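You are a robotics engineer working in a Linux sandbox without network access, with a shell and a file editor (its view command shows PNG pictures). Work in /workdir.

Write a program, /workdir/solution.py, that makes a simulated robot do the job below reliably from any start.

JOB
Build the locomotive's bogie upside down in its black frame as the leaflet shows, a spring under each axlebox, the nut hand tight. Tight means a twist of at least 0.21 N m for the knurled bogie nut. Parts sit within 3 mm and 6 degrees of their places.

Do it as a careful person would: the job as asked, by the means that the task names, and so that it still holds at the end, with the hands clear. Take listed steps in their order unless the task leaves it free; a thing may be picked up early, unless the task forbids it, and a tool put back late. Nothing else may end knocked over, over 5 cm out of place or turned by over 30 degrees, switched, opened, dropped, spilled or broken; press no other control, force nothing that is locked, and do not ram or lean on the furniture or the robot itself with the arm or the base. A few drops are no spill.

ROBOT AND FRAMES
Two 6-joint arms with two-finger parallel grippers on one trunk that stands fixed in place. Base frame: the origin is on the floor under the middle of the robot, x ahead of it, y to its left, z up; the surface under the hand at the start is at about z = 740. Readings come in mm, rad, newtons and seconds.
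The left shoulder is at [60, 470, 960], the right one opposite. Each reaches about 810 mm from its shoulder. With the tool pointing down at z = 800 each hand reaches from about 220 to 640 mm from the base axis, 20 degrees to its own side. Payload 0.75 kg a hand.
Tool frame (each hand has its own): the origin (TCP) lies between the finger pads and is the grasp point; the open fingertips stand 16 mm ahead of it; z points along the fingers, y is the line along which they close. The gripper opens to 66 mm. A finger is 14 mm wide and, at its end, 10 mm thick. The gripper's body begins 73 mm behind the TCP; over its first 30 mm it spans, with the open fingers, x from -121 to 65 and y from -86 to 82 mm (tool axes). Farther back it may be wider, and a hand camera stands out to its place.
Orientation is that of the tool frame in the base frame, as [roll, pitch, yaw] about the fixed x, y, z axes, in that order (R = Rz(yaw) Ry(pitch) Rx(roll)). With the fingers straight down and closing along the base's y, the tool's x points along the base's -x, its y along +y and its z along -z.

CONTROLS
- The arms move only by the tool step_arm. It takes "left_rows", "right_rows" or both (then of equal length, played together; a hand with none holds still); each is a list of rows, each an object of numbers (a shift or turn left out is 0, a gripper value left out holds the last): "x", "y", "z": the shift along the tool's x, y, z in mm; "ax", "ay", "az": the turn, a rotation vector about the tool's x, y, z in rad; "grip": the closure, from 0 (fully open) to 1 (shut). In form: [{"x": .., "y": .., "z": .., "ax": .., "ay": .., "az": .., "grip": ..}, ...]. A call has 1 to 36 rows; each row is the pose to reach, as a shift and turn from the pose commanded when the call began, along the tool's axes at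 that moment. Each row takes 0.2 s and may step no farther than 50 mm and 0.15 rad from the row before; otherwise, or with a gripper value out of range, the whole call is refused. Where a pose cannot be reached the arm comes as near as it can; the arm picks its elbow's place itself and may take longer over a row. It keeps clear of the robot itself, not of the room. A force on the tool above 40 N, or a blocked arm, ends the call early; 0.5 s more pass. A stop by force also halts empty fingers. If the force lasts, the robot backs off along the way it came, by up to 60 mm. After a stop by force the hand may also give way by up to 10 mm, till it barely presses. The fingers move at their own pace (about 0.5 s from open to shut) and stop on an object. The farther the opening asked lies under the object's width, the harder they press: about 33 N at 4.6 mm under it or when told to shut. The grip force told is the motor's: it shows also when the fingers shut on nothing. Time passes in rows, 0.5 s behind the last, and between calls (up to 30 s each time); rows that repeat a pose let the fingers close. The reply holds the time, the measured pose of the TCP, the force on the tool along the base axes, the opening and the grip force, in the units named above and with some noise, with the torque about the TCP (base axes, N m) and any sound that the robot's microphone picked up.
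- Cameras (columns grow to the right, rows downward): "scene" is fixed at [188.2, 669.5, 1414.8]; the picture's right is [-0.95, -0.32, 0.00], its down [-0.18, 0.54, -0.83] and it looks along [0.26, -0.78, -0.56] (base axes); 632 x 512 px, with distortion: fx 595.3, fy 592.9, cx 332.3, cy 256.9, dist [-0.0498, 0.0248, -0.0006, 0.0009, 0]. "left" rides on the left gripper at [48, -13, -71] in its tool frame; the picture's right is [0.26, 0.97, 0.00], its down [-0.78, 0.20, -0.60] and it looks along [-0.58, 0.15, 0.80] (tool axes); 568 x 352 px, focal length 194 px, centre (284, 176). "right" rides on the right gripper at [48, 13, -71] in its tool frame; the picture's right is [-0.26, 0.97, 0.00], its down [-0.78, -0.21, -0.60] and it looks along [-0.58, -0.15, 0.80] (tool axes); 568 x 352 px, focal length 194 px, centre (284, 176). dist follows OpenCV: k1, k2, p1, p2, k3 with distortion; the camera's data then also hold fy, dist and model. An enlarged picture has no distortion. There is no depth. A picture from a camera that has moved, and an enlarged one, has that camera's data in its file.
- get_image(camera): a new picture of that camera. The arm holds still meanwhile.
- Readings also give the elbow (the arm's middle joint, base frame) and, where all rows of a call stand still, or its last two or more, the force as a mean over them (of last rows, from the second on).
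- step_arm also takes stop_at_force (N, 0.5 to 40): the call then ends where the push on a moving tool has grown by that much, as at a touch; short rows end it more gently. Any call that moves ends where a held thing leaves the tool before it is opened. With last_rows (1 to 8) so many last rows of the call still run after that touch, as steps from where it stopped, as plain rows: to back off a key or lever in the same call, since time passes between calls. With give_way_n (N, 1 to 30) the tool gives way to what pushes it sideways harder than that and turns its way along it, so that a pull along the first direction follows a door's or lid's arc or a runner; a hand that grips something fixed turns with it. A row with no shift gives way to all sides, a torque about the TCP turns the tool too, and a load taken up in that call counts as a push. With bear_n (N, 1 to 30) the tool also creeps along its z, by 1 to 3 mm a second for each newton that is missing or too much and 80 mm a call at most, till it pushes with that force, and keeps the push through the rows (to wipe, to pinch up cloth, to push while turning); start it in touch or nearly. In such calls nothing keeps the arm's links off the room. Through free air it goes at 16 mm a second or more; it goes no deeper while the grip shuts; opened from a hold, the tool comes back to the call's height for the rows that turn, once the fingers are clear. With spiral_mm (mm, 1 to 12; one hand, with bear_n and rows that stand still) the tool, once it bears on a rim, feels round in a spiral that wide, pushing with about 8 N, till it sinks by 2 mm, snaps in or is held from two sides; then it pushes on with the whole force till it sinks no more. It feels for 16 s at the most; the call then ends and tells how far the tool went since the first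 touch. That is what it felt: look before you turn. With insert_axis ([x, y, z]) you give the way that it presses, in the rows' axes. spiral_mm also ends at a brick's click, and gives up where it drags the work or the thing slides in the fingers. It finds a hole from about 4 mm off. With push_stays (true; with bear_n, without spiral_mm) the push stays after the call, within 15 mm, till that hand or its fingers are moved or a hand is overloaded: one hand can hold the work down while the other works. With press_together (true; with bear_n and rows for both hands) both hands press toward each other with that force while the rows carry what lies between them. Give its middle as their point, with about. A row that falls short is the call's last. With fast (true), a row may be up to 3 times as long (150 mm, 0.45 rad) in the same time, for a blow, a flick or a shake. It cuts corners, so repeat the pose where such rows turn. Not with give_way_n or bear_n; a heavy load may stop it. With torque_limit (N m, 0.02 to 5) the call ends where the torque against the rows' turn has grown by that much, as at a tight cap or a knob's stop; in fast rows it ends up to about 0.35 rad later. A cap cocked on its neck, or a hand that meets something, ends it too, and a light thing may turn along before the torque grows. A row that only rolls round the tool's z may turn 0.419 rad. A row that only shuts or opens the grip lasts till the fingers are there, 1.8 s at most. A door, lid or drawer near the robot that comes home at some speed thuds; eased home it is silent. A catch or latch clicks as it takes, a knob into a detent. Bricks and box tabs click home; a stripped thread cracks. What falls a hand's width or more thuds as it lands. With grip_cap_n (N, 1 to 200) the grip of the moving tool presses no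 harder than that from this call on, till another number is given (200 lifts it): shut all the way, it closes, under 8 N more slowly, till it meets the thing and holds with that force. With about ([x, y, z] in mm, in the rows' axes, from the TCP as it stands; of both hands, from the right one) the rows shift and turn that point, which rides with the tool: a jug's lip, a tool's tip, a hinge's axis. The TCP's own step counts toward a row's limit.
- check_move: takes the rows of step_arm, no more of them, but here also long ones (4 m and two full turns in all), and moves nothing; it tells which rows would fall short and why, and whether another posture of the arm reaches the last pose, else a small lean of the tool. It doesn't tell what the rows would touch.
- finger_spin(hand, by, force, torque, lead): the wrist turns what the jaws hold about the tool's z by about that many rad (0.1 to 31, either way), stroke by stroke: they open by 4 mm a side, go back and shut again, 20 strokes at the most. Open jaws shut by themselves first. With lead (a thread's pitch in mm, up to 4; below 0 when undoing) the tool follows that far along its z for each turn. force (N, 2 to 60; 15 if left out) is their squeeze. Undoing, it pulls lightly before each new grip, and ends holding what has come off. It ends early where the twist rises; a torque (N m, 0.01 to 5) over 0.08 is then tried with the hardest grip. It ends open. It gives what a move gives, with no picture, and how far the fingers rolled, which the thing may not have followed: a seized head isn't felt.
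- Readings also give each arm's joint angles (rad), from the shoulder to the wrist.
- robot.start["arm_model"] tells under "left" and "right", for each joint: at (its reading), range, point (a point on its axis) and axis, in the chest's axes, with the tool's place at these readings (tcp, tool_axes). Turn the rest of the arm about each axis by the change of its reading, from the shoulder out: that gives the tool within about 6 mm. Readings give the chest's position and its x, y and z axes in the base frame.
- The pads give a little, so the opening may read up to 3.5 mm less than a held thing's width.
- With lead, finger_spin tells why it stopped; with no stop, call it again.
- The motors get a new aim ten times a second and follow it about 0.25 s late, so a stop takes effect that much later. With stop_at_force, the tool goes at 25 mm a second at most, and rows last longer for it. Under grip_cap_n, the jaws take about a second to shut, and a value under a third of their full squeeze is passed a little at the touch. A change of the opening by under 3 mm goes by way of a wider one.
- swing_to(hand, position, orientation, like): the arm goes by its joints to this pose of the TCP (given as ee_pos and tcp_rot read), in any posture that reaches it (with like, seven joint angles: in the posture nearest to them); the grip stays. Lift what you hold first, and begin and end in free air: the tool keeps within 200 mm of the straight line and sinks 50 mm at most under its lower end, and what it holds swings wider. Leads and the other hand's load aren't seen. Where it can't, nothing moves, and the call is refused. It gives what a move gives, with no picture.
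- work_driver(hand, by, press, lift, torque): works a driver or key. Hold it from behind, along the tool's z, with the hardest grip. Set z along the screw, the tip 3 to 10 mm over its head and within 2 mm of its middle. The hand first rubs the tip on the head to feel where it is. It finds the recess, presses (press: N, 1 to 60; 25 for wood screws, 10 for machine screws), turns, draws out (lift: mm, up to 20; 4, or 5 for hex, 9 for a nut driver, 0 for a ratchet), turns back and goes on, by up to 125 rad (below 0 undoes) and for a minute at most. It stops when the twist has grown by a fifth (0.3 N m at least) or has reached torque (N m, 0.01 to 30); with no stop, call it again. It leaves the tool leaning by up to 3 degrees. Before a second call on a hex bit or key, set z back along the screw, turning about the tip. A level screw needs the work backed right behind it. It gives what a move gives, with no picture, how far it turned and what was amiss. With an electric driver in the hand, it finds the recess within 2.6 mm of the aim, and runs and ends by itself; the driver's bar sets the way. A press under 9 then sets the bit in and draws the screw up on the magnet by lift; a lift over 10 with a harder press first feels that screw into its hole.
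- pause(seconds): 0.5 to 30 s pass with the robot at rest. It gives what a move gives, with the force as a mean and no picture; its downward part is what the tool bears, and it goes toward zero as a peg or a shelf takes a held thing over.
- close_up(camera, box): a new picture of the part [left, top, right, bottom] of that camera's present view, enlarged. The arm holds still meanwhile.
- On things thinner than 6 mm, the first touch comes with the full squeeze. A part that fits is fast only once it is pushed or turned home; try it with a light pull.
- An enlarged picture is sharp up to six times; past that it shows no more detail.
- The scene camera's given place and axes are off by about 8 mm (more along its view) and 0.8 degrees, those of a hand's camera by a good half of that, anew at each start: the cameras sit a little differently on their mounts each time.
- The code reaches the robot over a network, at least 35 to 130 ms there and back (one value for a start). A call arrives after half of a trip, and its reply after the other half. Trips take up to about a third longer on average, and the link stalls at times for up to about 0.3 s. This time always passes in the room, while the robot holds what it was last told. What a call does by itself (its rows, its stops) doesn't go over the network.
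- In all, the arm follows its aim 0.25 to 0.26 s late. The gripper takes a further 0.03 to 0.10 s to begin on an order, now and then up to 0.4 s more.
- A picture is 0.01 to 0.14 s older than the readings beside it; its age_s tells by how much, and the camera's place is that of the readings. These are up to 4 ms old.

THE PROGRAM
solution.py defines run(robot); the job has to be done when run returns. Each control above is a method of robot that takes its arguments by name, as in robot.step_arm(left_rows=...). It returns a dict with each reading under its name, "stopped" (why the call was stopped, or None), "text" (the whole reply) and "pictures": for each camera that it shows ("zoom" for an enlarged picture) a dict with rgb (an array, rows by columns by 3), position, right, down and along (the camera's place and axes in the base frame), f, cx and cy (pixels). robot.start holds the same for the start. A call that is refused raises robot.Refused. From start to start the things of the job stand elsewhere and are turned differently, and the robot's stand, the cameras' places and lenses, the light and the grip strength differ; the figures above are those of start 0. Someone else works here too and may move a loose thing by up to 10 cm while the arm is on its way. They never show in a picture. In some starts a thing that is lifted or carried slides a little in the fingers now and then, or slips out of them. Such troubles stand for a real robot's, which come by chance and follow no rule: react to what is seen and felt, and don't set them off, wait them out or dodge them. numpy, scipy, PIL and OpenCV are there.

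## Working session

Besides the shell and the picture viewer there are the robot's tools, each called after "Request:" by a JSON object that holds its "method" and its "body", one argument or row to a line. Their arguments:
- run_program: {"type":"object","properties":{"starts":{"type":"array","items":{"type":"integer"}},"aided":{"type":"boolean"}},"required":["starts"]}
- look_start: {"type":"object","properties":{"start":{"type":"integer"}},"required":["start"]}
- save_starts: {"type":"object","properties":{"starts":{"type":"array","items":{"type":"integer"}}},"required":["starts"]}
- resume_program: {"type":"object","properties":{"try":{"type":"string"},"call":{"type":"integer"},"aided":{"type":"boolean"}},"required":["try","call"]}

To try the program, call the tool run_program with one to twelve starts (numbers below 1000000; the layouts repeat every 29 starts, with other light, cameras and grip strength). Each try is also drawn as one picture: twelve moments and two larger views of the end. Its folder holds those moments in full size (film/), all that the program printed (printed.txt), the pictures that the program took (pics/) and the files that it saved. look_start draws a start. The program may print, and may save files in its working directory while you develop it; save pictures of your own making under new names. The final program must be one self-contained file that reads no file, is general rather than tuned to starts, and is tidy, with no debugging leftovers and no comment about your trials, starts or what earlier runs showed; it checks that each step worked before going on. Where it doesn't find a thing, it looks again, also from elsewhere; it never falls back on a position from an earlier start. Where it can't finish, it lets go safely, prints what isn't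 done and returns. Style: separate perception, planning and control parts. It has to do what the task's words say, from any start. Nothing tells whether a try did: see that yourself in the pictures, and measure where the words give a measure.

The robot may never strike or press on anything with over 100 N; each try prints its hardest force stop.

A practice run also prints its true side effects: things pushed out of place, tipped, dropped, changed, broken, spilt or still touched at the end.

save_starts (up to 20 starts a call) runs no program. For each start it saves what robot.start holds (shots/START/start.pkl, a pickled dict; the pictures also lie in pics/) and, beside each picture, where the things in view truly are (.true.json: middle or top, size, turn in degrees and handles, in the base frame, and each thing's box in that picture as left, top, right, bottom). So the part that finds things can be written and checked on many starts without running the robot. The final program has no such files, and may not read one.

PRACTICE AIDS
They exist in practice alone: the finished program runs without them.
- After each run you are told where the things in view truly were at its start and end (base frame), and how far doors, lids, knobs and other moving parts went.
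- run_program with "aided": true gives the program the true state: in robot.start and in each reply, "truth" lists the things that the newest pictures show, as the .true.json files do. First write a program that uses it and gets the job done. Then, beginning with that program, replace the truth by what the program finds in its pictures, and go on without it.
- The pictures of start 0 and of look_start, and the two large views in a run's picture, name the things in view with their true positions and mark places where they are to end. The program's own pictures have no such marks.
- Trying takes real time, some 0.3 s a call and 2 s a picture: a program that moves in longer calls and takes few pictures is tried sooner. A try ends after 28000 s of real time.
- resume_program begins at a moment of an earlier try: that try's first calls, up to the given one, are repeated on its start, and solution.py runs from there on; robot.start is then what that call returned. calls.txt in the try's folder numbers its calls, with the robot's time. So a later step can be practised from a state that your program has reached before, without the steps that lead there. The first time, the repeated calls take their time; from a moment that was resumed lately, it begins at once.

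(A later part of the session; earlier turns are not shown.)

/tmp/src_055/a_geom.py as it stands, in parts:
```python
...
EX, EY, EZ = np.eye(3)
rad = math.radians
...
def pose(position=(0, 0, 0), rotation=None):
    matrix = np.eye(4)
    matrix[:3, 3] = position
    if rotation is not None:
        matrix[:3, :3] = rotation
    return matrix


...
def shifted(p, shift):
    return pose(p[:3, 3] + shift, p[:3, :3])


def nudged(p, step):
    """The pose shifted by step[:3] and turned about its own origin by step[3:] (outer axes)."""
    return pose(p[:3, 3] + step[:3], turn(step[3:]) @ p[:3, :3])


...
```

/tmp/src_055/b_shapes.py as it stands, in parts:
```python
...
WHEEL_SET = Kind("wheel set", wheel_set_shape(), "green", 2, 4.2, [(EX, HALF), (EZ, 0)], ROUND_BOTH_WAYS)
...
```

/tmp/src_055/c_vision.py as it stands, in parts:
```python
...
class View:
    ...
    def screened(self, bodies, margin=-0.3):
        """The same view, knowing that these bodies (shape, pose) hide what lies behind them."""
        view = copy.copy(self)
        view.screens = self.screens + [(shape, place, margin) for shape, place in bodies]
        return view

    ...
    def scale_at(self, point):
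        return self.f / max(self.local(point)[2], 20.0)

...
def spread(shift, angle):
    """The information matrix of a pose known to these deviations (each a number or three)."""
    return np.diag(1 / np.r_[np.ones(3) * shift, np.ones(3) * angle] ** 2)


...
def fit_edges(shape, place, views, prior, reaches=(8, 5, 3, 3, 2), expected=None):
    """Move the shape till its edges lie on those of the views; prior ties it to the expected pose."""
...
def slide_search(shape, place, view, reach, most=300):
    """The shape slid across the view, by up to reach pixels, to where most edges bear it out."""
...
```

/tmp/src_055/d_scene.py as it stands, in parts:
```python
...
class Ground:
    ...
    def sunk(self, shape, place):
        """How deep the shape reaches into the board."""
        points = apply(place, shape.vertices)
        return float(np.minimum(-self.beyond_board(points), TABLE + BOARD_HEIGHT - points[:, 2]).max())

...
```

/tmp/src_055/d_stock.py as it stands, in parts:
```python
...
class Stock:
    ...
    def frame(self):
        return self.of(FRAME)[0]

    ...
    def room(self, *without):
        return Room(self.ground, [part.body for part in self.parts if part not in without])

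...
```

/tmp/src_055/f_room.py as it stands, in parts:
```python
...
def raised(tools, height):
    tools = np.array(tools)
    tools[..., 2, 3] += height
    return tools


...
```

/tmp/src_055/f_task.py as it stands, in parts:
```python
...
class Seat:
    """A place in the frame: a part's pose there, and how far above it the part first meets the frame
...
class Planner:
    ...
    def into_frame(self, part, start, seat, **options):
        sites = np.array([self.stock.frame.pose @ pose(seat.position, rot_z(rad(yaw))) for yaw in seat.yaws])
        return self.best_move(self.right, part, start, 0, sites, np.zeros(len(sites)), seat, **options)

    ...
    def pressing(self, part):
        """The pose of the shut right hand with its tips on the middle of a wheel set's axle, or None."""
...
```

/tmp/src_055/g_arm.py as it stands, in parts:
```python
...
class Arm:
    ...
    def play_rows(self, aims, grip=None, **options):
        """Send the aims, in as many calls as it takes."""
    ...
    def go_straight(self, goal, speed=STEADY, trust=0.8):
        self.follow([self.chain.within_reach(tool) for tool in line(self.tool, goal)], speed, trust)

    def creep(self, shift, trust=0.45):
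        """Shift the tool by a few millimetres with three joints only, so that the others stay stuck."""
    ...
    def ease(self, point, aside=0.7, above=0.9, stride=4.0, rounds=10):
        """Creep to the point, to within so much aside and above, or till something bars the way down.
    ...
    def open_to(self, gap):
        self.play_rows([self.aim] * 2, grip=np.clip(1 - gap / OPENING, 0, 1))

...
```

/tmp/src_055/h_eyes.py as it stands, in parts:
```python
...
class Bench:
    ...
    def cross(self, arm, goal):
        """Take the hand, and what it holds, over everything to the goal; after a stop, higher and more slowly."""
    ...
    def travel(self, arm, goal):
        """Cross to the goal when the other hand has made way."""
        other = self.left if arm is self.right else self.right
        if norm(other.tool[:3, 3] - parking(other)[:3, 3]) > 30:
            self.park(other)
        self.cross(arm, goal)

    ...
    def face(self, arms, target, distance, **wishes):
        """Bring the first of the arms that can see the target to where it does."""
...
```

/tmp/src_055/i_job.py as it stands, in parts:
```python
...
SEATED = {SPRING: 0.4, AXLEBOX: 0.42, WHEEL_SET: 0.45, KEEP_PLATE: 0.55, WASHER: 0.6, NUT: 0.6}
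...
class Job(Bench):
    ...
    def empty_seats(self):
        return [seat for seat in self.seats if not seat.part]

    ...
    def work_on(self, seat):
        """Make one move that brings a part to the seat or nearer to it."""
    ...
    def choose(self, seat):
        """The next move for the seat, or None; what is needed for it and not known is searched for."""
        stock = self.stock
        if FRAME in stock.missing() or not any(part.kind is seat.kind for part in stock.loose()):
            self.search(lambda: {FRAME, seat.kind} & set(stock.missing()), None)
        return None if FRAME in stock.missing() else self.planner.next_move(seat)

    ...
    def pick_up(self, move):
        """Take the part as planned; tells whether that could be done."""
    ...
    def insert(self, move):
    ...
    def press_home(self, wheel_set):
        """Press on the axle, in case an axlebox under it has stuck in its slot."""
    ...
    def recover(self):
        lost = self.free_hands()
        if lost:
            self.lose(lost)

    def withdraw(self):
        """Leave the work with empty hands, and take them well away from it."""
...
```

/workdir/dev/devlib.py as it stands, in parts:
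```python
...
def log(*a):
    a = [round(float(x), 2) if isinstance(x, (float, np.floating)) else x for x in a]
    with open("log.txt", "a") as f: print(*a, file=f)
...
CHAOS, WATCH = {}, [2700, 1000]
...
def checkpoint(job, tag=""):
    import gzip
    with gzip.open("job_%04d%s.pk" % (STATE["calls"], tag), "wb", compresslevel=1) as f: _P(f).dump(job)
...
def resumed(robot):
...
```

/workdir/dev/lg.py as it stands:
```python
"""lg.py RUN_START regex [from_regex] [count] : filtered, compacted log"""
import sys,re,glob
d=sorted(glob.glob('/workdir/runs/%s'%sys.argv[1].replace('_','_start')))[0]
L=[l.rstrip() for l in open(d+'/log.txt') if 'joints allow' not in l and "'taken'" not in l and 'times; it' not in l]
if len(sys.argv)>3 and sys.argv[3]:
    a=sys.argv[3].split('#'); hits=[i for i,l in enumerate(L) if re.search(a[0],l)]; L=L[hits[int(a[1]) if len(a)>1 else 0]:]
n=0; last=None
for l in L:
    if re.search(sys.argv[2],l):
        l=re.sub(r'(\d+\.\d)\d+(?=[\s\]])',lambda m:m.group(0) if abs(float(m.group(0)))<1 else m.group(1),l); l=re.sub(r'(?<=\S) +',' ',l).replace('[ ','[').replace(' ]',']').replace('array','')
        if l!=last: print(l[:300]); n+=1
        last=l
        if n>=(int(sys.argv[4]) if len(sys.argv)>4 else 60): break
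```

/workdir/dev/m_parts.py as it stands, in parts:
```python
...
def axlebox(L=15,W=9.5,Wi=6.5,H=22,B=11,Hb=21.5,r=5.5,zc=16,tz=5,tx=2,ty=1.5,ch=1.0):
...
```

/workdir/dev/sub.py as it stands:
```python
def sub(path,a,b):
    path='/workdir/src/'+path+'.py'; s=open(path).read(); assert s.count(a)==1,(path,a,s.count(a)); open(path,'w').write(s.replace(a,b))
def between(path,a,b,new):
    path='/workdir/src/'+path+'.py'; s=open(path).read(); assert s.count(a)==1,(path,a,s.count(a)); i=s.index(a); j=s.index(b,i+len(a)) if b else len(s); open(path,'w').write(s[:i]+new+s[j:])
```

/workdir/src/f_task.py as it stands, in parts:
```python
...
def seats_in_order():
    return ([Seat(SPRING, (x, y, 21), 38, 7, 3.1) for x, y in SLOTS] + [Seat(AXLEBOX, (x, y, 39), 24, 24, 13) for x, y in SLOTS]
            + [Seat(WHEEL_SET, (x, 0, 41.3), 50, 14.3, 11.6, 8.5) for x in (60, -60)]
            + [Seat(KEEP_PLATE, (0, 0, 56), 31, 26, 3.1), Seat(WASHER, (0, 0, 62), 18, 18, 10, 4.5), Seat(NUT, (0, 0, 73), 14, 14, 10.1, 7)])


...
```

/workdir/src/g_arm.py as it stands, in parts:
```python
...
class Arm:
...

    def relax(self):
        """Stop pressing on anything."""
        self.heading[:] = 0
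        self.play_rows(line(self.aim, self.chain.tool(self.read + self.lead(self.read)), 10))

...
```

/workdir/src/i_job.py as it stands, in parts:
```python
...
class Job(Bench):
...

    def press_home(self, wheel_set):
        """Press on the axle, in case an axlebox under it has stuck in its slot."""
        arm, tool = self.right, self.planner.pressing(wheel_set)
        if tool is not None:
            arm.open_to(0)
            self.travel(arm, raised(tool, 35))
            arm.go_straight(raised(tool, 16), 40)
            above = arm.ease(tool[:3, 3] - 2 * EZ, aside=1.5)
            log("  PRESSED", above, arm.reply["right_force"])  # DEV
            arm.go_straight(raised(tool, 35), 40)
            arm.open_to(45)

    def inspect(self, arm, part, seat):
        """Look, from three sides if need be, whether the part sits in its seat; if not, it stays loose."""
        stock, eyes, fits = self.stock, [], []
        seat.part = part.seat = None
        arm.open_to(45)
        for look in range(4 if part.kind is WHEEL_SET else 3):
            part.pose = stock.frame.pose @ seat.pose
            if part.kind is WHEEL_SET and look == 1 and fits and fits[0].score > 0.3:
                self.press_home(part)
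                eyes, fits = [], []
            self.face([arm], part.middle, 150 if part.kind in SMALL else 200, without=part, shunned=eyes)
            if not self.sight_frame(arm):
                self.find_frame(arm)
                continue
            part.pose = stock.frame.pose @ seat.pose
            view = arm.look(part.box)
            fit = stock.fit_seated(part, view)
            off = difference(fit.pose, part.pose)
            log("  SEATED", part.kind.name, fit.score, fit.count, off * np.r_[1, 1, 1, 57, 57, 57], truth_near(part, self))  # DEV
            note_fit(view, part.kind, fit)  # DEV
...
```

View /tmp/a.png

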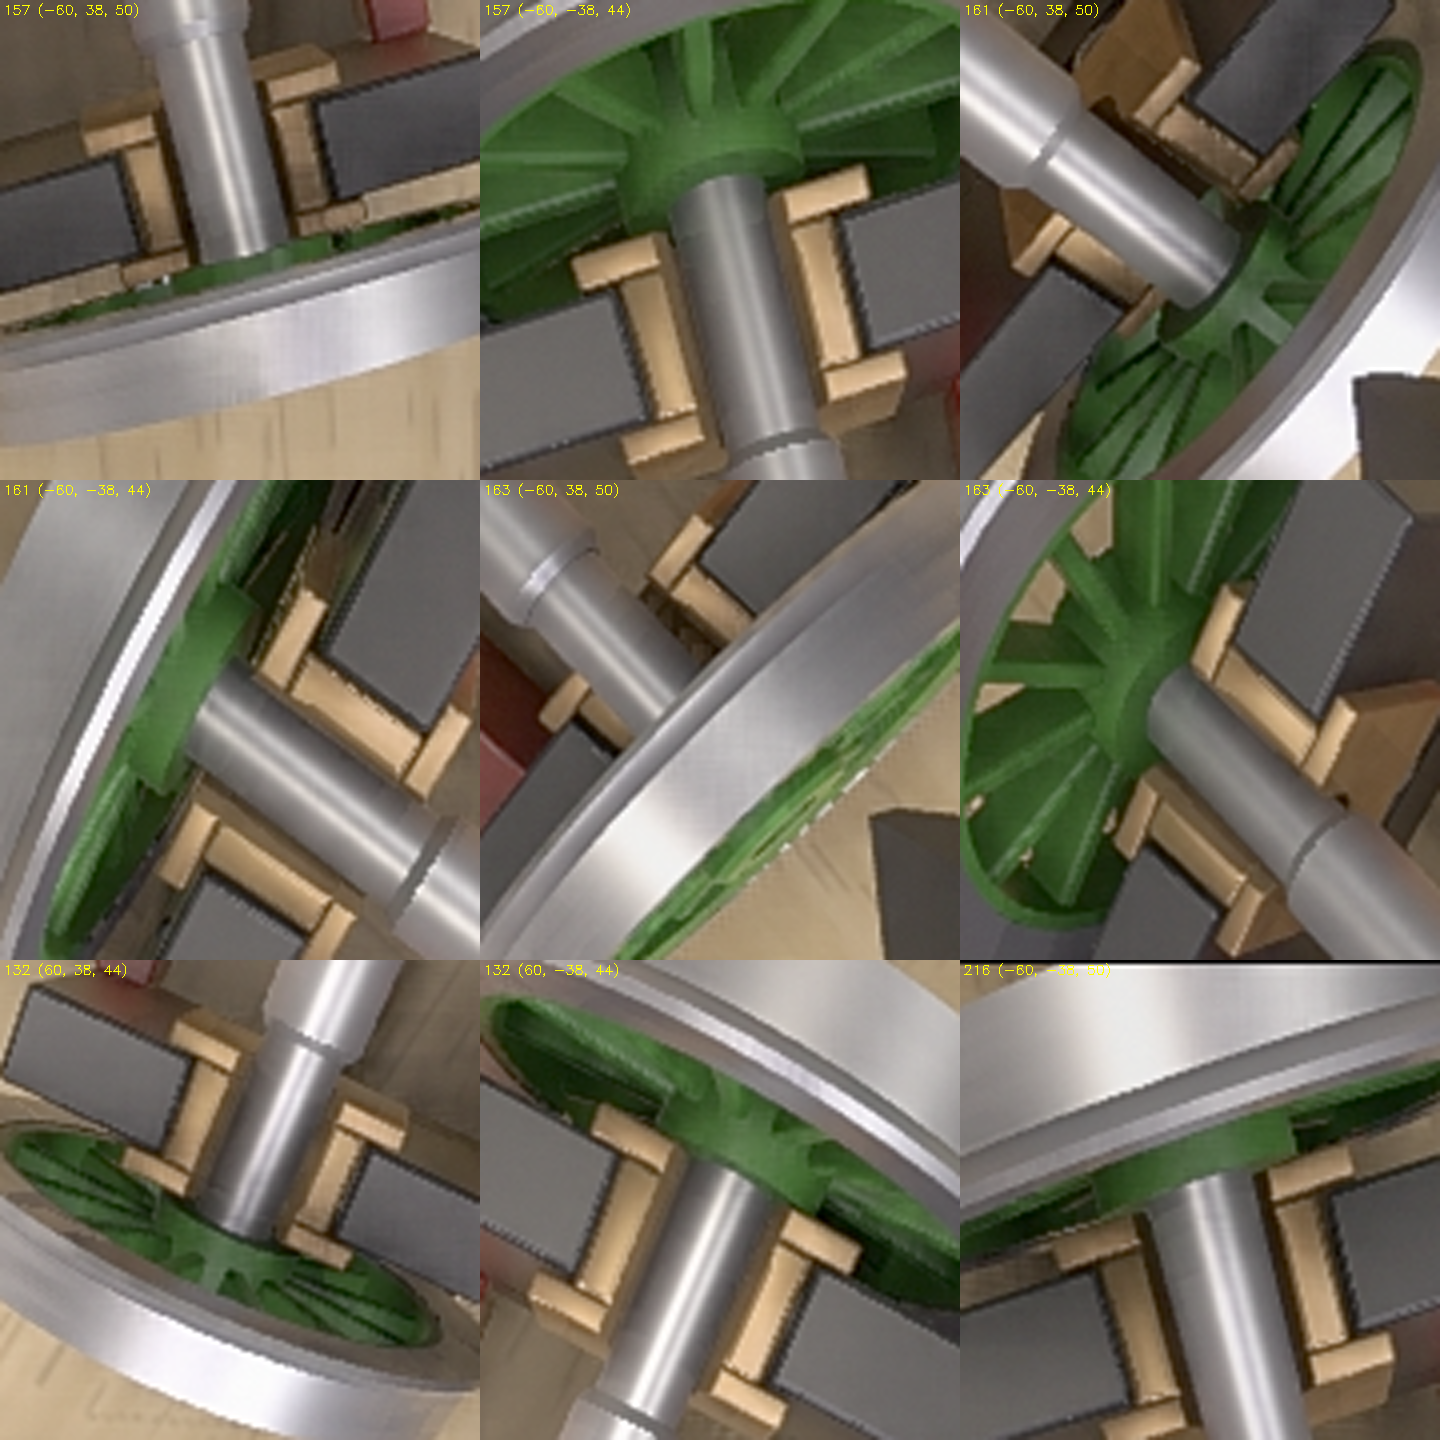

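```bash
cd /workdir && cat dev/devlib.py | sed -n 1,140p; cat dev/build.py; python3 dev/lg.py 055_51 'rows|SEATED|PRESSED|down|ease' 'PLAN wheel set#5' 60 | tail -42 | cut -c1-120
```

```text
import pickle, time, os, sys
np.set_printoptions(precision=2, suppress=True, linewidth=250)
TAG, STATE = [""], dict(n=0, calls=0, truth=[], fits=0)
cpu = lambda: round(time.process_time(), 1)
def log(*a):
    a = [round(float(x), 2) if isinstance(x, (float, np.floating)) else x for x in a]
    with open("log.txt", "a") as f: print(*a, file=f)
def keep_view(view, picture):
    STATE["n"] += 1; view.n = STATE["n"]; STATE["view"] = view
    with open("views%02d.pks" % (STATE["n"] // 60), "ab") as f:
        pickle.dump(dict(n=view.n, picture={**picture, "rgb": cv2.imencode(".png", picture["rgb"])[1]}, camera=view.camera, tool=view.tool, joints=view.joints, gap=view.gap, side=view.side), f)
    log("    view", view.n, "f %.0f" % view.f)
def note_lag(arm, aim, moved, trust, way):
    with open("lags.pks", "ab") as f: pickle.dump((arm.side, STATE["calls"], arm.read.copy(), aim, moved, arm.heading.copy(), arm.load, trust, len(way), arm.reply[arm.side + "_force"]), f)
def note_fit(view, kind, fit):
    with open("fits.pks", "ab") as f: pickle.dump((view.n, kind.name, fit.pose, fit.score, [(getattr(s, "label", None), p) for s, p, _ in view.screens]), f)
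for _k in LARGE + SMALL: _k.shape.label = _k.name
NAMES = {'bogie frame': 'frame', 'bogie spring': 'spring', 'bronze axlebox': 'axlebox', 'wheel set': 'wheel set', 'keep plate': 'keep plate', 'thick washer': 'washer', 'knurled bogie nut': 'nut'}
def truth_near(part, job):
    T = STATE["truth"]
    if "board" not in STATE: return ""
    M = job.stock.ground.board @ inverse(flat_pose(*STATE["board"][:2], 0))
    c = [(apply(M, t["centre"]), t) for t in T if NAMES.get(t["name"]) == part.kind.name]
    if not c: return ""
    p, t = min(c, key=lambda e: norm(e[0] - part.middle))
    out = "true %s tilt %s" % (p, t["tilt"])
    F = [t for t in T if t["name"] == "bogie frame"]
    if F and norm(vec(*t['centre'])[:2] - F[0]['centre'][:2]) < 110: out += " in frame %s" % apply(inverse(flat_pose(*F[0]["centre"][:2], rad(F[0]["yaw"]))), t["centre"])
    return out
def truth_held(part, job, view, fit):
    if "board" not in STATE: return ""
    M = job.stock.ground.board @ inverse(flat_pose(*STATE["board"][:2], 0))
    c = [(apply(M, t["centre"]), t) for t in STATE["truth"] if NAMES.get(t["name"]) == part.kind.name]
    if not c: return ""
    p, t = min(c, key=lambda e: norm(e[0] - part.middle))
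    return "true-fit %s tilt %s/%.0f" % ((p - fit.pose[:3, 3]) @ view.tool[:3, :3], t["tilt"], np.degrees(part.kind.rest_of(fit.pose)[2]))
def nut_turn():
    T = {t["name"]: t for t in STATE["truth"]}
    return "turn %.0f frame %.0f" % ((T["knurled bogie nut"]["yaw"] - T["bogie frame"]["yaw"]) % 360, T["bogie frame"]["yaw"]) if "knurled bogie nut" in T and "bogie frame" in T else ""
def measure_tightness(job, move):
    if "board" not in STATE: return
    arm = move.arm; job.grip_anew(move); q0 = arm.read[5]; out = []
    for k in range(12):
        arm.play_rows([arm.aim @ pose(rotation=rot_z(0.025))] * 3)
        out.append("%.3f/%.2f/%s" % (arm.read[5] - q0, arm.reply[arm.side + "_torque"][2], nut_turn()[5:].replace(" frame ", ",")))
    log("  TIGHT", " ".join(out))
    arm.relax()
CHAOS, WATCH = {}, [2700, 1000]
def chaos(job, move):
    rng = STATE.setdefault("rng", np.random.default_rng(int(abs(job.stock.ground.board[0, 3]) * 1000)))
    kind, arm = move.part.kind, move.arm
    done = STATE.setdefault("drops", {}).get(id(move.seat), 0)
    if done >= (2 if kind in (WASHER, NUT) else 1): return
    STATE["drops"][id(move.seat)] = done + 1
    if rng.random() >= CHAOS.get(kind.name, 0): return
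    shift = job.stock.frame.pose[:3, :3] @ (rng.uniform(-1, 1, 3) * (40, 28, 0))
    arm.go_straight(shifted(arm.tool, shift + 10 * EZ))
    log("CHAOS", kind.name, apply(inverse(job.stock.frame.pose) @ arm.tool @ inverse(move.grasp), (0, 0, 0)))
    arm.open_to(min(66, move.width + 12)); arm.open_to(0)
    job.feel_hold(move)
class _P(pickle.Pickler):
    def persistent_id(self, o):
        if isinstance(o, Kind): return ("kind", o.name)
        if isinstance(o, Spy): return ("robot", 0)
        if type(o) is type and o.__name__ in ("Job", "Arm", "Chain", "Stock", "Ground", "Part", "Seat", "Move", "Planner", "Calibration") : return ("class", o.__name__)
def load_job(path, robot=None):
    class U(pickle.Unpickler):
        def persistent_load(self, pid):
            return robot if pid[0] == "robot" else globals()[pid[1]] if pid[0] == "class" else [k for k in LARGE + SMALL + (PARTS_BOARD,) if k.name == pid[1]][0]
    import gzip
    return U(gzip.open(path, "rb")).load()
def checkpoint(job, tag=""):
    import gzip
    with gzip.open("job_%04d%s.pk" % (STATE["calls"], tag), "wb", compresslevel=1) as f: _P(f).dump(job)
class Spy:
    def __init__(self, robot): self.robot, self.start, self.Refused = robot, robot.start, robot.Refused; self.note(robot.start)
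    def note(self, r):
        if r.get("truth"):
            STATE["truth"] = r["truth"]
            for t in r["truth"]:
                if t["name"] in NAMES or "parts board" in t["name"]: STATE.setdefault("all", {})[t["name"], tuple(np.round(np.array(t["centre"]) / 3))] = t
            for t in r["truth"]:
                if t["name"] == "bogie parts board": STATE["board"] = t["centre"]
        r.pop("truth", None)
    def __getattr__(self, name):
        def call(**k):
            STATE["calls"] += 1
            r = getattr(self.robot, name)(**k); self.note(r)
            if (r.get("time_s", 0) > WATCH[0] or cpu() > WATCH[1]) and not STATE.get("barked"):
                STATE["barked"] = True; log("END watchdog"); raise RuntimeError("watchdog")
            odd = {key: r[key] for key in r if not key.startswith(("left_", "right_", "chest")) and key not in ("text", "stopped", "time_s", "pictures", "taken") and "joints allow" not in key and "times; it" not in key and "stops so far" not in key and "stopped in" not in key}
            if odd or r["stopped"]: log("  !!", STATE["calls"], name, r["stopped"] and r["stopped"][:75], odd)
            return r
        return call
RESUME = None  #R
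def resumed(robot):
    spy = Spy(robot)
    if RESUME: job = load_job(RESUME, spy); STATE["calls"] = int(os.path.basename(RESUME)[4:8])
    else: job = Job(spy)
    for a in (job.left, job.right):
        if not hasattr(a, "load"): a.load = 0.0; a.sag -= DROOP * a.chain.rates(a.read)[2]
    job.robot = job.left.robot = job.right.robot = spy
    return job
"""python3 dev/build.py [final | EXPERIMENT.py]"""
import glob,sys,re
arg=sys.argv[1] if len(sys.argv)>1 else None
text=''.join(open(f).read()+'\n' for f in sorted(glob.glob('/workdir/src/*.py')))
if arg=='final':
    text=''.join(l for l in text.splitlines(True) if not l.rstrip().endswith('# DEV'))
    text=re.sub(r'\n{4,}','\n\n\n',text).rstrip()+'\n'
else:
    text=text.replace('job = Job(robot)','job = resumed(robot)')
    text+=open('/workdir/dev/devlib.py').read()
    for arg in sys.argv[1:]:
        if arg.endswith('.pk'): text=text.replace('RESUME = None  #R','RESUME = %r'%glob.glob('/workdir/runs/'+arg.replace('_','_start',1))[0])
        else: text+='\n'+open(arg).read()
compile(text,'solution.py','exec')
open('/workdir/solution.py','w').write(text); print(len(text.splitlines()),'lines')
      rows 667 right 2 [483.8 -315.6 811.0] 12.6
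    ease [-0.42 -1.6 -4.] [0.94 -0.56 -2.0] [-3.8, -1.9, -1.5] 0
      rows 668 right 2 [484.0 -316.0 807.7] 12.6
    ease [0.94 -0.56 -2.0] [0.71 -0.2 1.2] [0.6, 1.1, -0.8] 0
      rows 669 right 2 [484.0 -316.0 807.6] 12.6
    ease [0.71 -0.2 0.] [0.71 -0.2 1.3] [-2.4, 0.2, -1.5] 0
      rows 670 right 2 [484.0 -316.1 807.5] 12.6
    ease [0.71 -0.2 0.] [0.71 -0.09 1.4] [-6.2, -2.2, -1.1] 0
      rows 671 right 2 [484.1 -316.1 807.5] 12.6
    ease [0.71 -0.09 0.] [0.6 -0.09 1.4] [-6.6, -2.2, -0.7] 0
      rows 672 right 2 [484.2 -316.1 807.4] 12.6
    ease [0.6 -0.09 0.] [0.5 -0.08 1.5] [-7.4, -2.4, -0.9] 0
      rows 673 right 2 [485.7 -315.9 807.3] 12.6
    ease [0.5 -0.08 0.] [-0.95 -0.3 1.6] [3.6, 3.1, -1.3] 0
      rows 674 right 2 [485.5 -315.9 807.2] 12.6
    ease [-0.95 -0.3 0.] [-0.74 -0.29 1.7] [1.2, 1.5, -2.6] 0
      rows 675 right 2 [485.3 -315.9 807.1] 12.6
    ease [-0.74 -0.29 0.] [-0.64 -0.24 1.8] [0.9, 1.2, -3.0] 0
      rows 676 right 2 [484.8 -316.1 807.0] 12.6
    ease [-0.64 -0.24 0.] [-0.13 -0.09 1.9] [-0.6, -0.1, -3.3] 0
      rows 677 right 2 [484.7 -316.2 805.3] 12.6
    ease [-0.13 -0.09 -4.5] [0.05 0.04 -4.8] [-3.2, -0.7, 1.4] 0
      rows 678 right 2 [484.7 -316.2 803.0] 12.7
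    ease [0.05 0.04 -4.5] [0.01 0.05 -2.5] [-6.4, -0.7, 3.4] 0
      rows 679 right 2 [484.9 -316.3 801.9] 12.7
    ease [0.01 0.05 -2.5] [-0.21 0.14 -1.4] [-5.3, -2.5, 2.5] 0
      rows 680 right 2 [485.7 -316.2 801.7] 12.6
    ease [-0.21 0.14 -1.4] [-1.0 0.05 -1.2] [-0.3, -0.5, 3.0] 1
      rows 681 right 2 [485.6 -316.3 801.2] 12.6
    ease [-1.0 0.05 -1.2] [-0.84 0.17 -0.78] [0.2, 0.8, 3.2] 0
  down 9.58
      rows 682 right 2 [484.7 -316.8 797.5] 12.7
      rows 683 right 2 [483.2 -317.5 795.2] 33.3
      rows 684 right 9 [481.5 -317.1 853.5] 33.3
      rows 685 right 2 [482.4 -317.3 855.5] 45.3
      rows 686 right 8 [490.0 -282.1 914.2] 45.3
  SEATED wheel set 0.49 517 [0.11 -3.1 1.1 3.6 0.63 -0.13]
      rows 689 right 2 [490.7 -282.3 914.4] 0.0
      rows 690 right 8 [484.4 -313.6 843.5] 0.0
      rows 691 right 5 [485.5 -314.8 822.9] 0.0
      rows 692 right 2 [485.0 -315.9 817.4] 0.0
    ease [-0.66 -1.0 -4.] [-0.21 -0.07 -11.8] [-1.9, -1.0, 2.8] 0
```

```bash
cd /workdir && sed -n 1,160p src/d_stock.py; cat dev/x_chaos.py
```

```text
# ======================================================================================
# Perception: keeping track of the parts
# ======================================================================================

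SURE = {FRAME: 0.55, WHEEL_SET: 0.45, KEEP_PLATE: 0.55, SPRING: 0.66, AXLEBOX: 0.62, WASHER: 0.74, NUT: 0.66}
DOUBTFUL = 0.45
FRAME_NEARBY = spread((8, 8, 3), (0.012, 0.012, 0.08))


def turned_spread(axes, shift, angle):
    """Like spread, with the deviations given along the axes."""
    both = np.kron(np.eye(2), axes[:3, :3])
    return both @ spread(shift, angle) @ both.T


class Stock:
    """The parts as last seen, and the spots that may be parts."""

    def __init__(self, ground):
        self.ground, self.parts, self.doubts = ground, [], []

    def of(self, kind):
        return [part for part in self.parts if part.kind is kind]

    @property
    def frame(self):
        return self.of(FRAME)[0]

    def loose(self):
        return [part for part in self.parts if part.seat is None and part.kind is not FRAME]

    def riders(self):
        return [part for part in self.parts if part.seat and part.kind is not SPRING]

    def in_frame(self, part):
        """Whether the part lies within the frame or on top of the bogie."""
        half = BOGIE_HALF + 12 if self.ground.float_of(*part.body) > 5 else FRAME.shape.high[:2] - 2
        return any(np.all(np.abs(apply(inverse(frame.pose), part.middle)[:2]) < half) for frame in self.of(FRAME))

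    def missing(self):
        return [kind for kind in (*LARGE, WASHER, NUT, AXLEBOX, SPRING) if len(self.of(kind)) < kind.count]

    def room(self, *without):
        return Room(self.ground, [part.body for part in self.parts if part not in without])

    def bodies(self, *without):
        return self.room(*without).bodies + [(RIM, self.ground.board)]

    def move_frame(self, place):
        self.frame.pose = place
        for part in self.parts:
            if part.seat:
                part.pose = place @ part.seat.pose

    def move_board(self, place):
        change = place @ inverse(self.ground.board)
        for part in self.loose():
            if self.ground.beyond_board(part.middle) < 0:
                part.pose = change @ part.pose
        self.ground.board = place

    def relocate(self, kind, place):
        """Note a new place of the frame or the board, and of what rides on it."""
        (self.move_frame if kind is FRAME else self.move_board)(place)

    def note(self, kind, fit):
        """Take a fit for a part if it is good and no better one stands in its place, else for a doubt."""
        part = Part(kind, fit)
        rivals = [other for other in self.parts if other.kind.shape.distance([apply(inverse(other.pose), part.middle)])[0] < 2.5]
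        if fit.score < DOUBTFUL or any(other.kind in LARGE or other.seat or other.margin >= part.margin for other in rivals):
            return
        if part.margin < 0:
            self.doubts.append(part)
        else:
            self.parts = [other for other in self.parts if other not in rivals] + [part]

    def add_large(self, view, more_views=()):
        """Note the large parts that the view shows; the other views tell how high a wheel set lies."""
        for kind in LARGE:
            if kind in self.missing():
                explained = silhouettes(view, own_fingers(view) + [part.body for part in self.parts], 4)
                for fit in find_large(kind, view, self.ground, explained):
                    if kind in self.missing() and all(norm(part.middle - fit.pose[:3, 3]) > 45 for part in self.of(kind)):
                        if kind is WHEEL_SET and more_views:
                            fit.pose = self.triangulate(fit.pose, view.eye, more_views)
                        self.parts.append(Part(kind, fit))

    def triangulate(self, place, eye, views):
        """The pose of a wheel set that suits all the views best."""
        views = [view.screened(self.room().bodies) for view in views if view.sees(place[None, :3, 3], 40)[0]]
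        fits = [fit_edges(WHEEL_SET.shape, start, views[::1 + len(views) // 6], ANY_POSE, (5, 3, 2, 2))
                for start in self.ground.wheel_set_rests(place, eye)]
        log("large", [(round(fit.score, 2), fit.pose[:3, 3] - place[:3, 3]) for fit in fits])  # DEV
        return max(fits, key=lambda fit: fit.score).pose

    def spots(self, kind, view):
        """Where the view shows what may be another part of the kind."""
        margin = 2 * view.scale_at(view.on_level(view.size / 2, TABLE))
        return spots_of(kind, view, self.ground, silhouettes(view, self.bodies() + own_fingers(view), margin))

    def refit(self, part, view):
        """The fit of a loose part near where it was last seen."""
        propped = self.ground.float_of(*part.body) > 2 or part.kind.rest_of(part.pose)[2] > rad(8)
        if self.in_frame(part) and part.kind is SPRING and propped:
            axes = [part.pose[:3, 2], *SLANTS[np.abs(SLANTS @ part.pose[:3, 2]) > 0.9]]
            return fit_coil([view], part.middle, axes, (6, 6, 0), [other.body for other in self.of(SPRING) if other is not part])
        if self.in_frame(part) and (part.kind in LARGE or propped):
            return self.fit_seated(part, view)
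        if part.kind in SMALL:
            return recognise(part.kind, view, part.middle, self.ground, self.bodies(part), part.pose)
        view, shape = view.screened(self.room(part).bodies), part.kind.shape
        starts = (part.pose, slide_search(shape, part.pose, view, 20 * view.scale_at(part.middle)).pose)
        starts = [fit_edges(shape, start, [view], spread((15, 15, 4), 0.15), (14, 10, 7)).pose for start in starts]
        return max((fit_lying(part.kind, start, view, self.ground) for start in starts), key=lambda fit: fit.score)

    def hunt_frame(self, view):
        """The fit of the frame after it has been moved."""
        frame = self.frame
        guesses = [flat_pose(*frame.middle[:2] + (x, y), yaw_of(frame.pose) + yaw)
                   for x in (-70, 0, 70) for y in (-70, 0, 70) for yaw in np.radians(np.arange(-84, 85, 8))]
        guesses = [guess for guess in guesses if view.sees(guess[None, :3, 3] + 30 * EZ, 20)[0]] or [frame.pose]
        fits, before = [], frame.pose
        for slid in best_slides(FRAME.shape, guesses, view.screened([part.body for part in self.loose()]), 42, 4):
            self.move_frame(self.ground.lay(FRAME, slid.pose, view.eye))
            fits.append(self.refit_frame([view]))
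        self.move_frame(before)
        return max(fits, key=lambda fit: fit.score * (fit.count > 300))

    def refit_frame(self, views):
        """The fit of the frame near where it was last seen; the first view is a wide one."""
        frame = self.frame
        wide = views[0].screened([part.body for part in self.loose()], 2.0).screened([part.body for part in self.riders()])
        expected = flat_pose(*frame.middle[:2], yaw_of(frame.pose))
        fit = fit_edges(FRAME.shape, frame.pose, [wide], FRAME_NEARBY, (7, 5, 3, 2), expected)
        if fit.score < SURE[FRAME] + 0.1:
            slid = slide_search(FRAME.shape, frame.pose, wide, 25 * wide.scale_at(frame.middle)).pose
            fit = max(fit, fit_edges(FRAME.shape, slid, [wide], FRAME_NEARBY, (14, 10, 7, 5, 3, 2), expected), key=lambda fit: fit.score)
        fit.pose = self.fit_bogie(fit.pose, views, (4, 3, 3)).pose
        return fit

    def refit_board(self, view):
        view = view.screened(self.room().bodies).showing(greenness(view), 0.3)
        return fit_edges(BOARD, self.ground.board, [view], LYING_FLAT, (16, 12, 9, 6, 4, 3, 2, 2))

    def fit_bogie(self, start, views, reaches):
        """The fit of the frame together with the parts that show in it."""
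        whole = Group([(FRAME.shape, np.eye(4))] + [(part.kind.shape, part.seat.pose) for part in self.riders()])
        views = [view.screened([part.body for part in self.loose()], 3.0) for view in views]
        return fit_edges(whole, start, views, FRAME_NEARBY, reaches, flat_pose(*self.frame.middle[:2], yaw_of(self.frame.pose)))

    def fit_seated(self, part, view):
        """The fit of a part near where it should sit."""
        view, shape = view.screened(self.room(part).bodies), part.kind.shape
        fit = fit_edges(shape, part.pose, [view], spread(3, 0.1), (10, 7, 5, 3, 3, 2))
        slid = slide_search(shape, part.pose, view, 6 * view.scale_at(part.middle)).pose
        farther = fit_edges(shape, slid, [view], spread(4, 0.1), (10, 7, 5, 3, 3, 2), part.pose)
        fit = farther if farther.score > fit.score + 0.08 else fit
        fit.pose = aligned(part.kind, fit.pose, part.pose)
        return fit
CHAOS.update({"spring": 0.25, "axlebox": 0.25, "wheel set": 0.35, "keep plate": 0.7, "washer": 0.7, "nut": 0.7})
```

```bash
cd /workdir && python3 - <<'E'
exec(open('dev/sub.py').read())
sub('d_stock','''        """The fit of a part near where it should sit."""
        view, shape = view.screened(self.room(part).bodies), part.kind.shape
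        fit = fit_edges(shape, part.pose, [view], spread(3, 0.1), (10, 7, 5, 3, 3, 2))
        slid = slide_search(shape, part.pose, view, 6 * view.scale_at(part.middle)).pose
        farther = fit_edges(shape, slid, [view], spread(4, 0.1), (10, 7, 5, 3, 3, 2), part.pose)
        fit = farther if farther.score > fit.score + 0.08 else fit
''','''        """The fit of a part near where it should sit; a wheel set may also hang by one hub on its axlebox."""
        view, shape, reaches = view.screened(self.room(part).bodies), part.kind.shape, (10, 7, 5, 3, 3, 2)
        fit = fit_edges(shape, part.pose, [view], spread(3, 0.1), reaches)
        slid = slide_search(shape, part.pose, view, 6 * view.scale_at(part.middle)).pose
        others = [fit_edges(shape, slid, [view], spread(4, 0.1), reaches, part.pose)]
        for end in (part.pose[:3, 2], -part.pose[:3, 2]) if part.kind is WHEEL_SET else ():
            hung = nudged(part.pose, np.r_[5.5 * EZ - 2 * end, rad(9) * np.cross(end, EZ)])
            others.append(fit_edges(shape, hung, [view], spread(4, 0.1), reaches))
        fit = max([fit] + [other for other in others if other.score > fit.score + 0.08], key=lambda fit: fit.score)
''')
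between('i_job','    def press_home','    def inspect','''    def press_home(self, wheel_set):
        """Press on the axle, for an axlebox that sticks in its slot, and rub it uphill, for a hub that hangs on one."""
        arm, tool, axis = self.right, self.planner.pressing(wheel_set), wheel_set.pose[:3, 2]
        if tool is not None:
            arm.open_to(0)
            self.travel(arm, raised(tool, 35))
            arm.go_straight(raised(tool, 14), 40)
            above = arm.ease(tool[:3, 3] - 2 * EZ, aside=1.5)
            log("  PRESSED", above, arm.reply["right_force"])  # DEV
            start, uphill = arm.tool[:3, 3], axis * np.sign(axis[2])
            for _ in range(5 if uphill[2] > 0.06 else 0):
                made = arm.tool[:3, 3] - start
                if made @ uphill < 5 and made[2] > -2.5:
                    arm.creep(2.5 * uphill - 2 * EZ, trust=0)
                    log("  RUBBED", (arm.tool[:3, 3] - start) @ uphill, arm.tool[:3, 3] - start, arm.reply["right_force"])  # DEV
            arm.go_straight(raised(tool, 35), 40)
            arm.open_to(45)

''')
sub('i_job','''        stock, eyes, fits = self.stock, [], []
        seat.part = part.seat = None
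        arm.open_to(45)
        for look in range(4 if part.kind is WHEEL_SET else 3):
            part.pose = stock.frame.pose @ seat.pose
            if part.kind is WHEEL_SET and look == 1 and fits and fits[0].score > 0.3:
                self.press_home(part)
                eyes, fits = [], []
            self.face(''','''        stock, eyes, fits = self.stock, [], []
        seat.part = part.seat = None
        arm.open_to(45)
        for look in range(6 if part.kind is WHEEL_SET else 3):
            if part.kind is WHEEL_SET and 0 < look < 4 and fits and fits[-1].score > SEATED[WHEEL_SET]:
                part.pose = fits[-1].pose
                self.press_home(part)
                eyes, fits = [], []
            part.pose = stock.frame.pose @ seat.pose
            self.face(''')
sub('f_task','Seat(WHEEL_SET, (x, 0, 41.3), 50, 14.3, 11.6, 8.5)','Seat(WHEEL_SET, (x, 0, 41.3), 50, 16.3, 11.6, 8.5)')
E
cat > dev/x_hub.py <<'E'
WATCH[:] = [9000, 3000]
def run(robot):
    global FEELING_ROUND
    job = resumed(robot)
    seat = job.empty_seats()[0]
    while True:
        move = job.choose(seat)
        if move.seat: break
        job.work_on(seat)
    checkpoint(job, "near")
    part = move.part
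    for y in (-2.0, 2.0, -1.3, 1.3, -0.7, 0.7, -2.5, 2.5):
        FEELING_ROUND = [(0, y)] * 3
        seat.part = part.seat = None
        move = job.planner.into_frame(part, part.pose, seat)
        log("OFFSET", y, move.cost)
        try:
            if job.pick_up(move): job.insert(move)
        except Trouble as t:
            log("TROUBLE", t); job.recover()
        if not part.seat: break
    job.withdraw()
E
python3 dev/build.py 055_51/job_0446.pk dev/x_hub.py
```

```text
3478 lines
```

Request:
{"method": "resume_program", "body": {
  "try": "055_start51",
  "call": 446,
  "aided": true
}}

```text
start 51: the program ran to its end; ended at 905 s after 135 calls; force stops 1, the hardest at 40 N; side effects: none; picture: runs/056_start51/film.png
truly, at the start (base frame, mm): bogie frame middle [540.0, -313.0, 779.0], turned 9.0 degrees; bogie spring middle [413.0, 38.0, 757.0], turned -47.0 degrees; bronze axlebox middle [445.0, -180.0, 761.0], turned 158.0 degrees; bogie spring middle [428.0, -13.0, 757.0], turned 91.0 degrees; bronze axlebox middle [377.0, 111.0, 749.0], turned 124.0 degrees; bogie spring middle [382.0, -59.0, 747.0], turned -168.0 degrees; bronze axlebox middle [528.0, 35.0, 761.0], turned 115.0 degrees; bogie spring middle [443.0, 109.0, 757.0], turned 31.0 degrees; bronze axlebox middle [380.0, -9.0, 751.0], turned -32.0 degrees; wheel set middle [608.0, 145.0, 784.0], turned -170.0 degrees; wheel set middle [623.0, -3.0, 789.0], turned 88.0 degrees; keep plate middle [575.0, -100.0, 764.0], turned 0.0 degrees; thick washer middle [437.0, -95.0, 760.0], turned -90.0 degrees; bogie parts board middle [537.0, -5.0, 766.0], turned -90.0 degrees; whistle disc middle [559.0, 293.0, 758.0], turned -90.0 degrees; copper washer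 middle [563.0, 350.0, 759.0], turned -90.0 degrees
truly, at the end (base frame, mm): bogie frame middle [538.0, -314.0, 779.0], turned 10.0 degrees; bogie spring middle [474.0, -295.0, 761.0], turned -125.0 degrees; bronze axlebox middle [592.0, -274.0, 779.0], turned -170.0 degrees; bronze axlebox middle [474.0, -295.0, 779.0], turned 10.0 degrees; bogie spring middle [592.0, -274.0, 761.0], turned -173.0 degrees; bronze axlebox middle [484.0, -349.0, 796.0], turned 35.0 degrees; bogie spring middle [484.0, -354.0, 761.0], turned 11.0 degrees; bronze axlebox middle [603.0, -333.0, 779.0], turned 10.0 degrees; wheel set middle [598.0, -305.0, 790.0], turned 9.0 degrees; wheel set middle [623.0, -3.0, 789.0], turned 88.0 degrees; keep plate middle [575.0, -100.0, 764.0], turned 0.0 degrees; thick washer middle [437.0, -95.0, 760.0], turned -90.0 degrees; knurled bogie nut middle [556.0, -415.0, 749.0], turned -6.0 degrees; valve bonnet middle [563.0, 415.0, 768.0], turned -90.0 degrees; green t-shirt middle [557.0, -659.0, 773.0]; whistle parts board middle [599.0, 465.0, 753.0], turned -90.0 degrees
```

```bash
cd /workdir && python3 dev/lg.py 056_51 'OFFSET|SEATED|PRESSED|RUBBED|down|held|STOP|TROUBLE|PLAN|frame|BARRED|!!|LOST' | cut -c1-200
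```

```text
PLAN wheel set left table [616.1 148.2 785.2] [448. 0. 789.] cost 4.4 lean [23.2 21.0] 13.0 27.0 33.0 [-6.7 0. 7.8] t 642.0 cpu 5.4
  held 0.51 407 [4.2 0.23 3.3 -0.04 -6.5 -0.16] true-fit [2.7 -1.6 -0.15] tilt 10/7
OFFSET -2.0 3.54
  held 0.71 354 [0.24 -0.05 -0.55 0.03 0.11 -0.1] true-fit [-0.24 0.92 3.4] tilt 53/0
  frame 0.75 621 [0.4 0.25 -0.3 0.32 0.36 0.77] z 744.16
  held 0.68 354 [0.01 0.02 -0.04 0. 0. -0.02] true-fit [-0.86 0.86 2.8] tilt 54/0
  frame 0.79 459 [0.44 -0.11 -0.84 -0.11 -0.16 -0.02] z 743.32
  down 10.3
  frame 0.75 789 [-1.4 1.0 1.3 0.28 -0.04 0.3] z 744.61
  SEATED wheel set 0.75 499 [0.76 -1.8 5.1 8.9 1.6 0.2] true [607.9 -296.2 790.] tilt 24 in frame [60.6 -1.5 50.]
  PRESSED 5.6 [-9.1, -3.3, 8.4]
  RUBBED -0.08 [0.11 -0.03 -0.19] [0.2, -0.1, 8.3]
  RUBBED -0.15 [0.71 -0.02 0.01] [-19.9, -7.6, 6.8]
  RUBBED -0.15 [0.8 0. -0.04] [-16.8, -6.5, 6.2]
  RUBBED -0.2 [0.82 -0.04 -0.08] [2.3, -0.6, 9.8]
  RUBBED -0.2 [0.82 -0.04 -0.08] [8.9, 2.8, 8.7]
  frame 0.76 773 [-0.14 -0.25 -0.18 0.13 0.17 -0.03] z 744.44
  SEATED wheel set 0.71 512 [0.84 -1.7 5.1 8.5 1.5 0.18] true [607.9 -296.2 790.] tilt 16 in frame [60.6 -1.5 50.]
  PRESSED 6.0 [-2.7, 0.4, 10.8]
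  RUBBED -0.16 [0.11 -0.1 -0.3] [11.5, 3.5, 10.4]
  RUBBED -0.16 [0.11 -0.1 -0.3] [11.0, 4.0, 9.2]
  RUBBED -0.16 [0.11 -0.1 -0.3] [9.4, 3.6, 10.1]
  RUBBED -0.16 [0.11 -0.1 -0.3] [8.8, 3.3, 9.5]
  RUBBED -0.18 [0.09 -0.12 -0.33] [8.0, 2.8, 10.9]
  frame 0.76 765 [-0.11 -0. 0.07 -0.06 -0.09 0.04] z 744.51
  SEATED wheel set 0.71 498 [0.76 -1.8 5.0 8.4 1.5 0.36] true [607.9 -296.2 790.] tilt 14 in frame [60.6 -1.5 50.]
  PRESSED 5.5 [-13.5, -5.5, 10.5]
  RUBBED -0.03 [0.1 -0.01 -0.] [-19.0, -8.1, 6.6]
  RUBBED -0.1 [-0. -0.11 -0.] [-1.5, -1.8, 8.5]
  RUBBED -0.0 [-0. -0. -0.] [-3.4, -0.5, 7.5]
  RUBBED -0.0 [-0. -0. -0.] [-3.3, -1.7, 7.7]
  RUBBED -0.0 [-0. -0. -0.] [-2.5, -1.8, 8.0]
  frame 0.77 748 [-0.1 0.09 -0. 0.01 0.06 0.06] z 744.5
  SEATED wheel set 0.73 532 [0.81 -1.7 5.0 8.6 1.5 0.25] true [607.9 -296.2 790.] tilt 13 in frame [60.6 -1.5 50.]
  frame 0.75 959 [0.01 0.18 -2.1 -0.14 0.13 -0.44] z 742.37
  SEATED wheel set 0.66 643 [1.1 -2.3 6.6 8.8 1.5 0.3] true [607.9 -296.2 790.] tilt 13 in frame [60.6 -1.5 50.]
  frame 0.76 1048 [-0.47 -0.7 1.1 0.01 -0.25 0.19] z 743.56
  SEATED wheel set 0.64 553 [1.1 -1.8 7.6 9.4 1.6 0.5] true [607.9 -296.2 790.] tilt 13 in frame [60.6 -1.5 50.]
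  UNSEATED
```

```bash
cd /workdir && python3 - <<'E'
exec(open('dev/sub.py').read())
between('i_job','            start, uphill = arm.tool','            arm.go_straight(raised(tool, 35), 40)\n            arm.open_to(45)','''            if abs(axis[2]) > 0.06:
                arm.rub(axis * np.sign(axis[2]), 4.0)
''')
sub('g_arm','''    def relax(self):''','''    def rub(self, direction, distance):
        """Push on along the direction, keeping the pressure, till the tool has gone so far or has sunk."""
        start = self.tool[:3, 3]
        for _ in range(12):
            self.play_rows([shifted(self.aim, 2 * direction)])
            made = self.tool[:3, 3] - start
            log("  RUBBED", made @ direction, made, self.reply[self.side + "_force"])  # DEV
            if made @ direction > distance or made[2] < -2.5:
                return

    def relax(self):''')
E
ls runs/056_start51/*.pk; python3 dev/build.py '056_51/job_*near.pk' dev/x_hub.py
```

```text
runs/056_start51/job_0476near.pk
3484 lines
```

Request:
{"method": "resume_program", "body": {
  "try": "056_start51",
  "call": 476,
  "aided": true
}}

```text
start 51: the program ran to its end; ended at 1660 s after 488 calls; force stops 0; side effects: none; picture: runs/057_start51/film.png
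truly, at the start (base frame, mm): bogie frame middle [540.0, -313.0, 779.0], turned 9.0 degrees; bogie spring middle [413.0, 38.0, 757.0], turned -47.0 degrees; bronze axlebox middle [445.0, -180.0, 761.0], turned 158.0 degrees; bogie spring middle [428.0, -13.0, 757.0], turned 91.0 degrees; bronze axlebox middle [377.0, 111.0, 749.0], turned 124.0 degrees; bogie spring middle [382.0, -59.0, 747.0], turned -168.0 degrees; bronze axlebox middle [528.0, 35.0, 761.0], turned 115.0 degrees; bogie spring middle [443.0, 109.0, 757.0], turned 31.0 degrees; bronze axlebox middle [380.0, -9.0, 751.0], turned -32.0 degrees; wheel set middle [608.0, 145.0, 784.0], turned -170.0 degrees; wheel set middle [623.0, -3.0, 789.0], turned 88.0 degrees; keep plate middle [575.0, -100.0, 764.0], turned 0.0 degrees; thick washer middle [437.0, -95.0, 760.0], turned -90.0 degrees; bogie parts board middle [537.0, -5.0, 766.0], turned -90.0 degrees; whistle disc middle [559.0, 293.0, 758.0], turned -90.0 degrees; copper washer middle [563.0, 350.0, 759.0], turned -90.0 degrees
truly, at the end (base frame, mm): bogie frame middle [529.0, -315.0, 779.0], turned 10.0 degrees; bogie spring middle [466.0, -296.0, 761.0], turned -125.0 degrees; bronze axlebox middle [583.0, -276.0, 779.0], turned -170.0 degrees; bronze axlebox middle [465.0, -296.0, 779.0], turned 10.0 degrees; bogie spring middle [583.0, -276.0, 761.0], turned -173.0 degrees; bronze axlebox middle [594.0, -334.0, 779.0], turned 10.0 degrees; wheel set middle [446.0, -523.0, 779.0], turned 149.0 degrees; wheel set middle [623.0, -3.0, 789.0], turned 88.0 degrees; keep plate middle [575.0, -100.0, 764.0], turned 0.0 degrees; thick washer middle [437.0, -95.0, 760.0], turned -90.0 degrees; knurled bogie nut middle [556.0, -415.0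, 749.0], turned -6.0 degrees; pivot pin middle [560.0, 480.0, 761.0], turned -90.0 degrees; green t-shirt middle [557.0, -659.0, 773.0]; whistle parts board middle [599.0, 465.0, 753.0], turned -90.0 degrees; whistle disc middle [559.0, 293.0, 758.0], turned -90.0 degrees; acorn nut middle [639.0, 487.0, 763.0], turned -90.0 degrees
```

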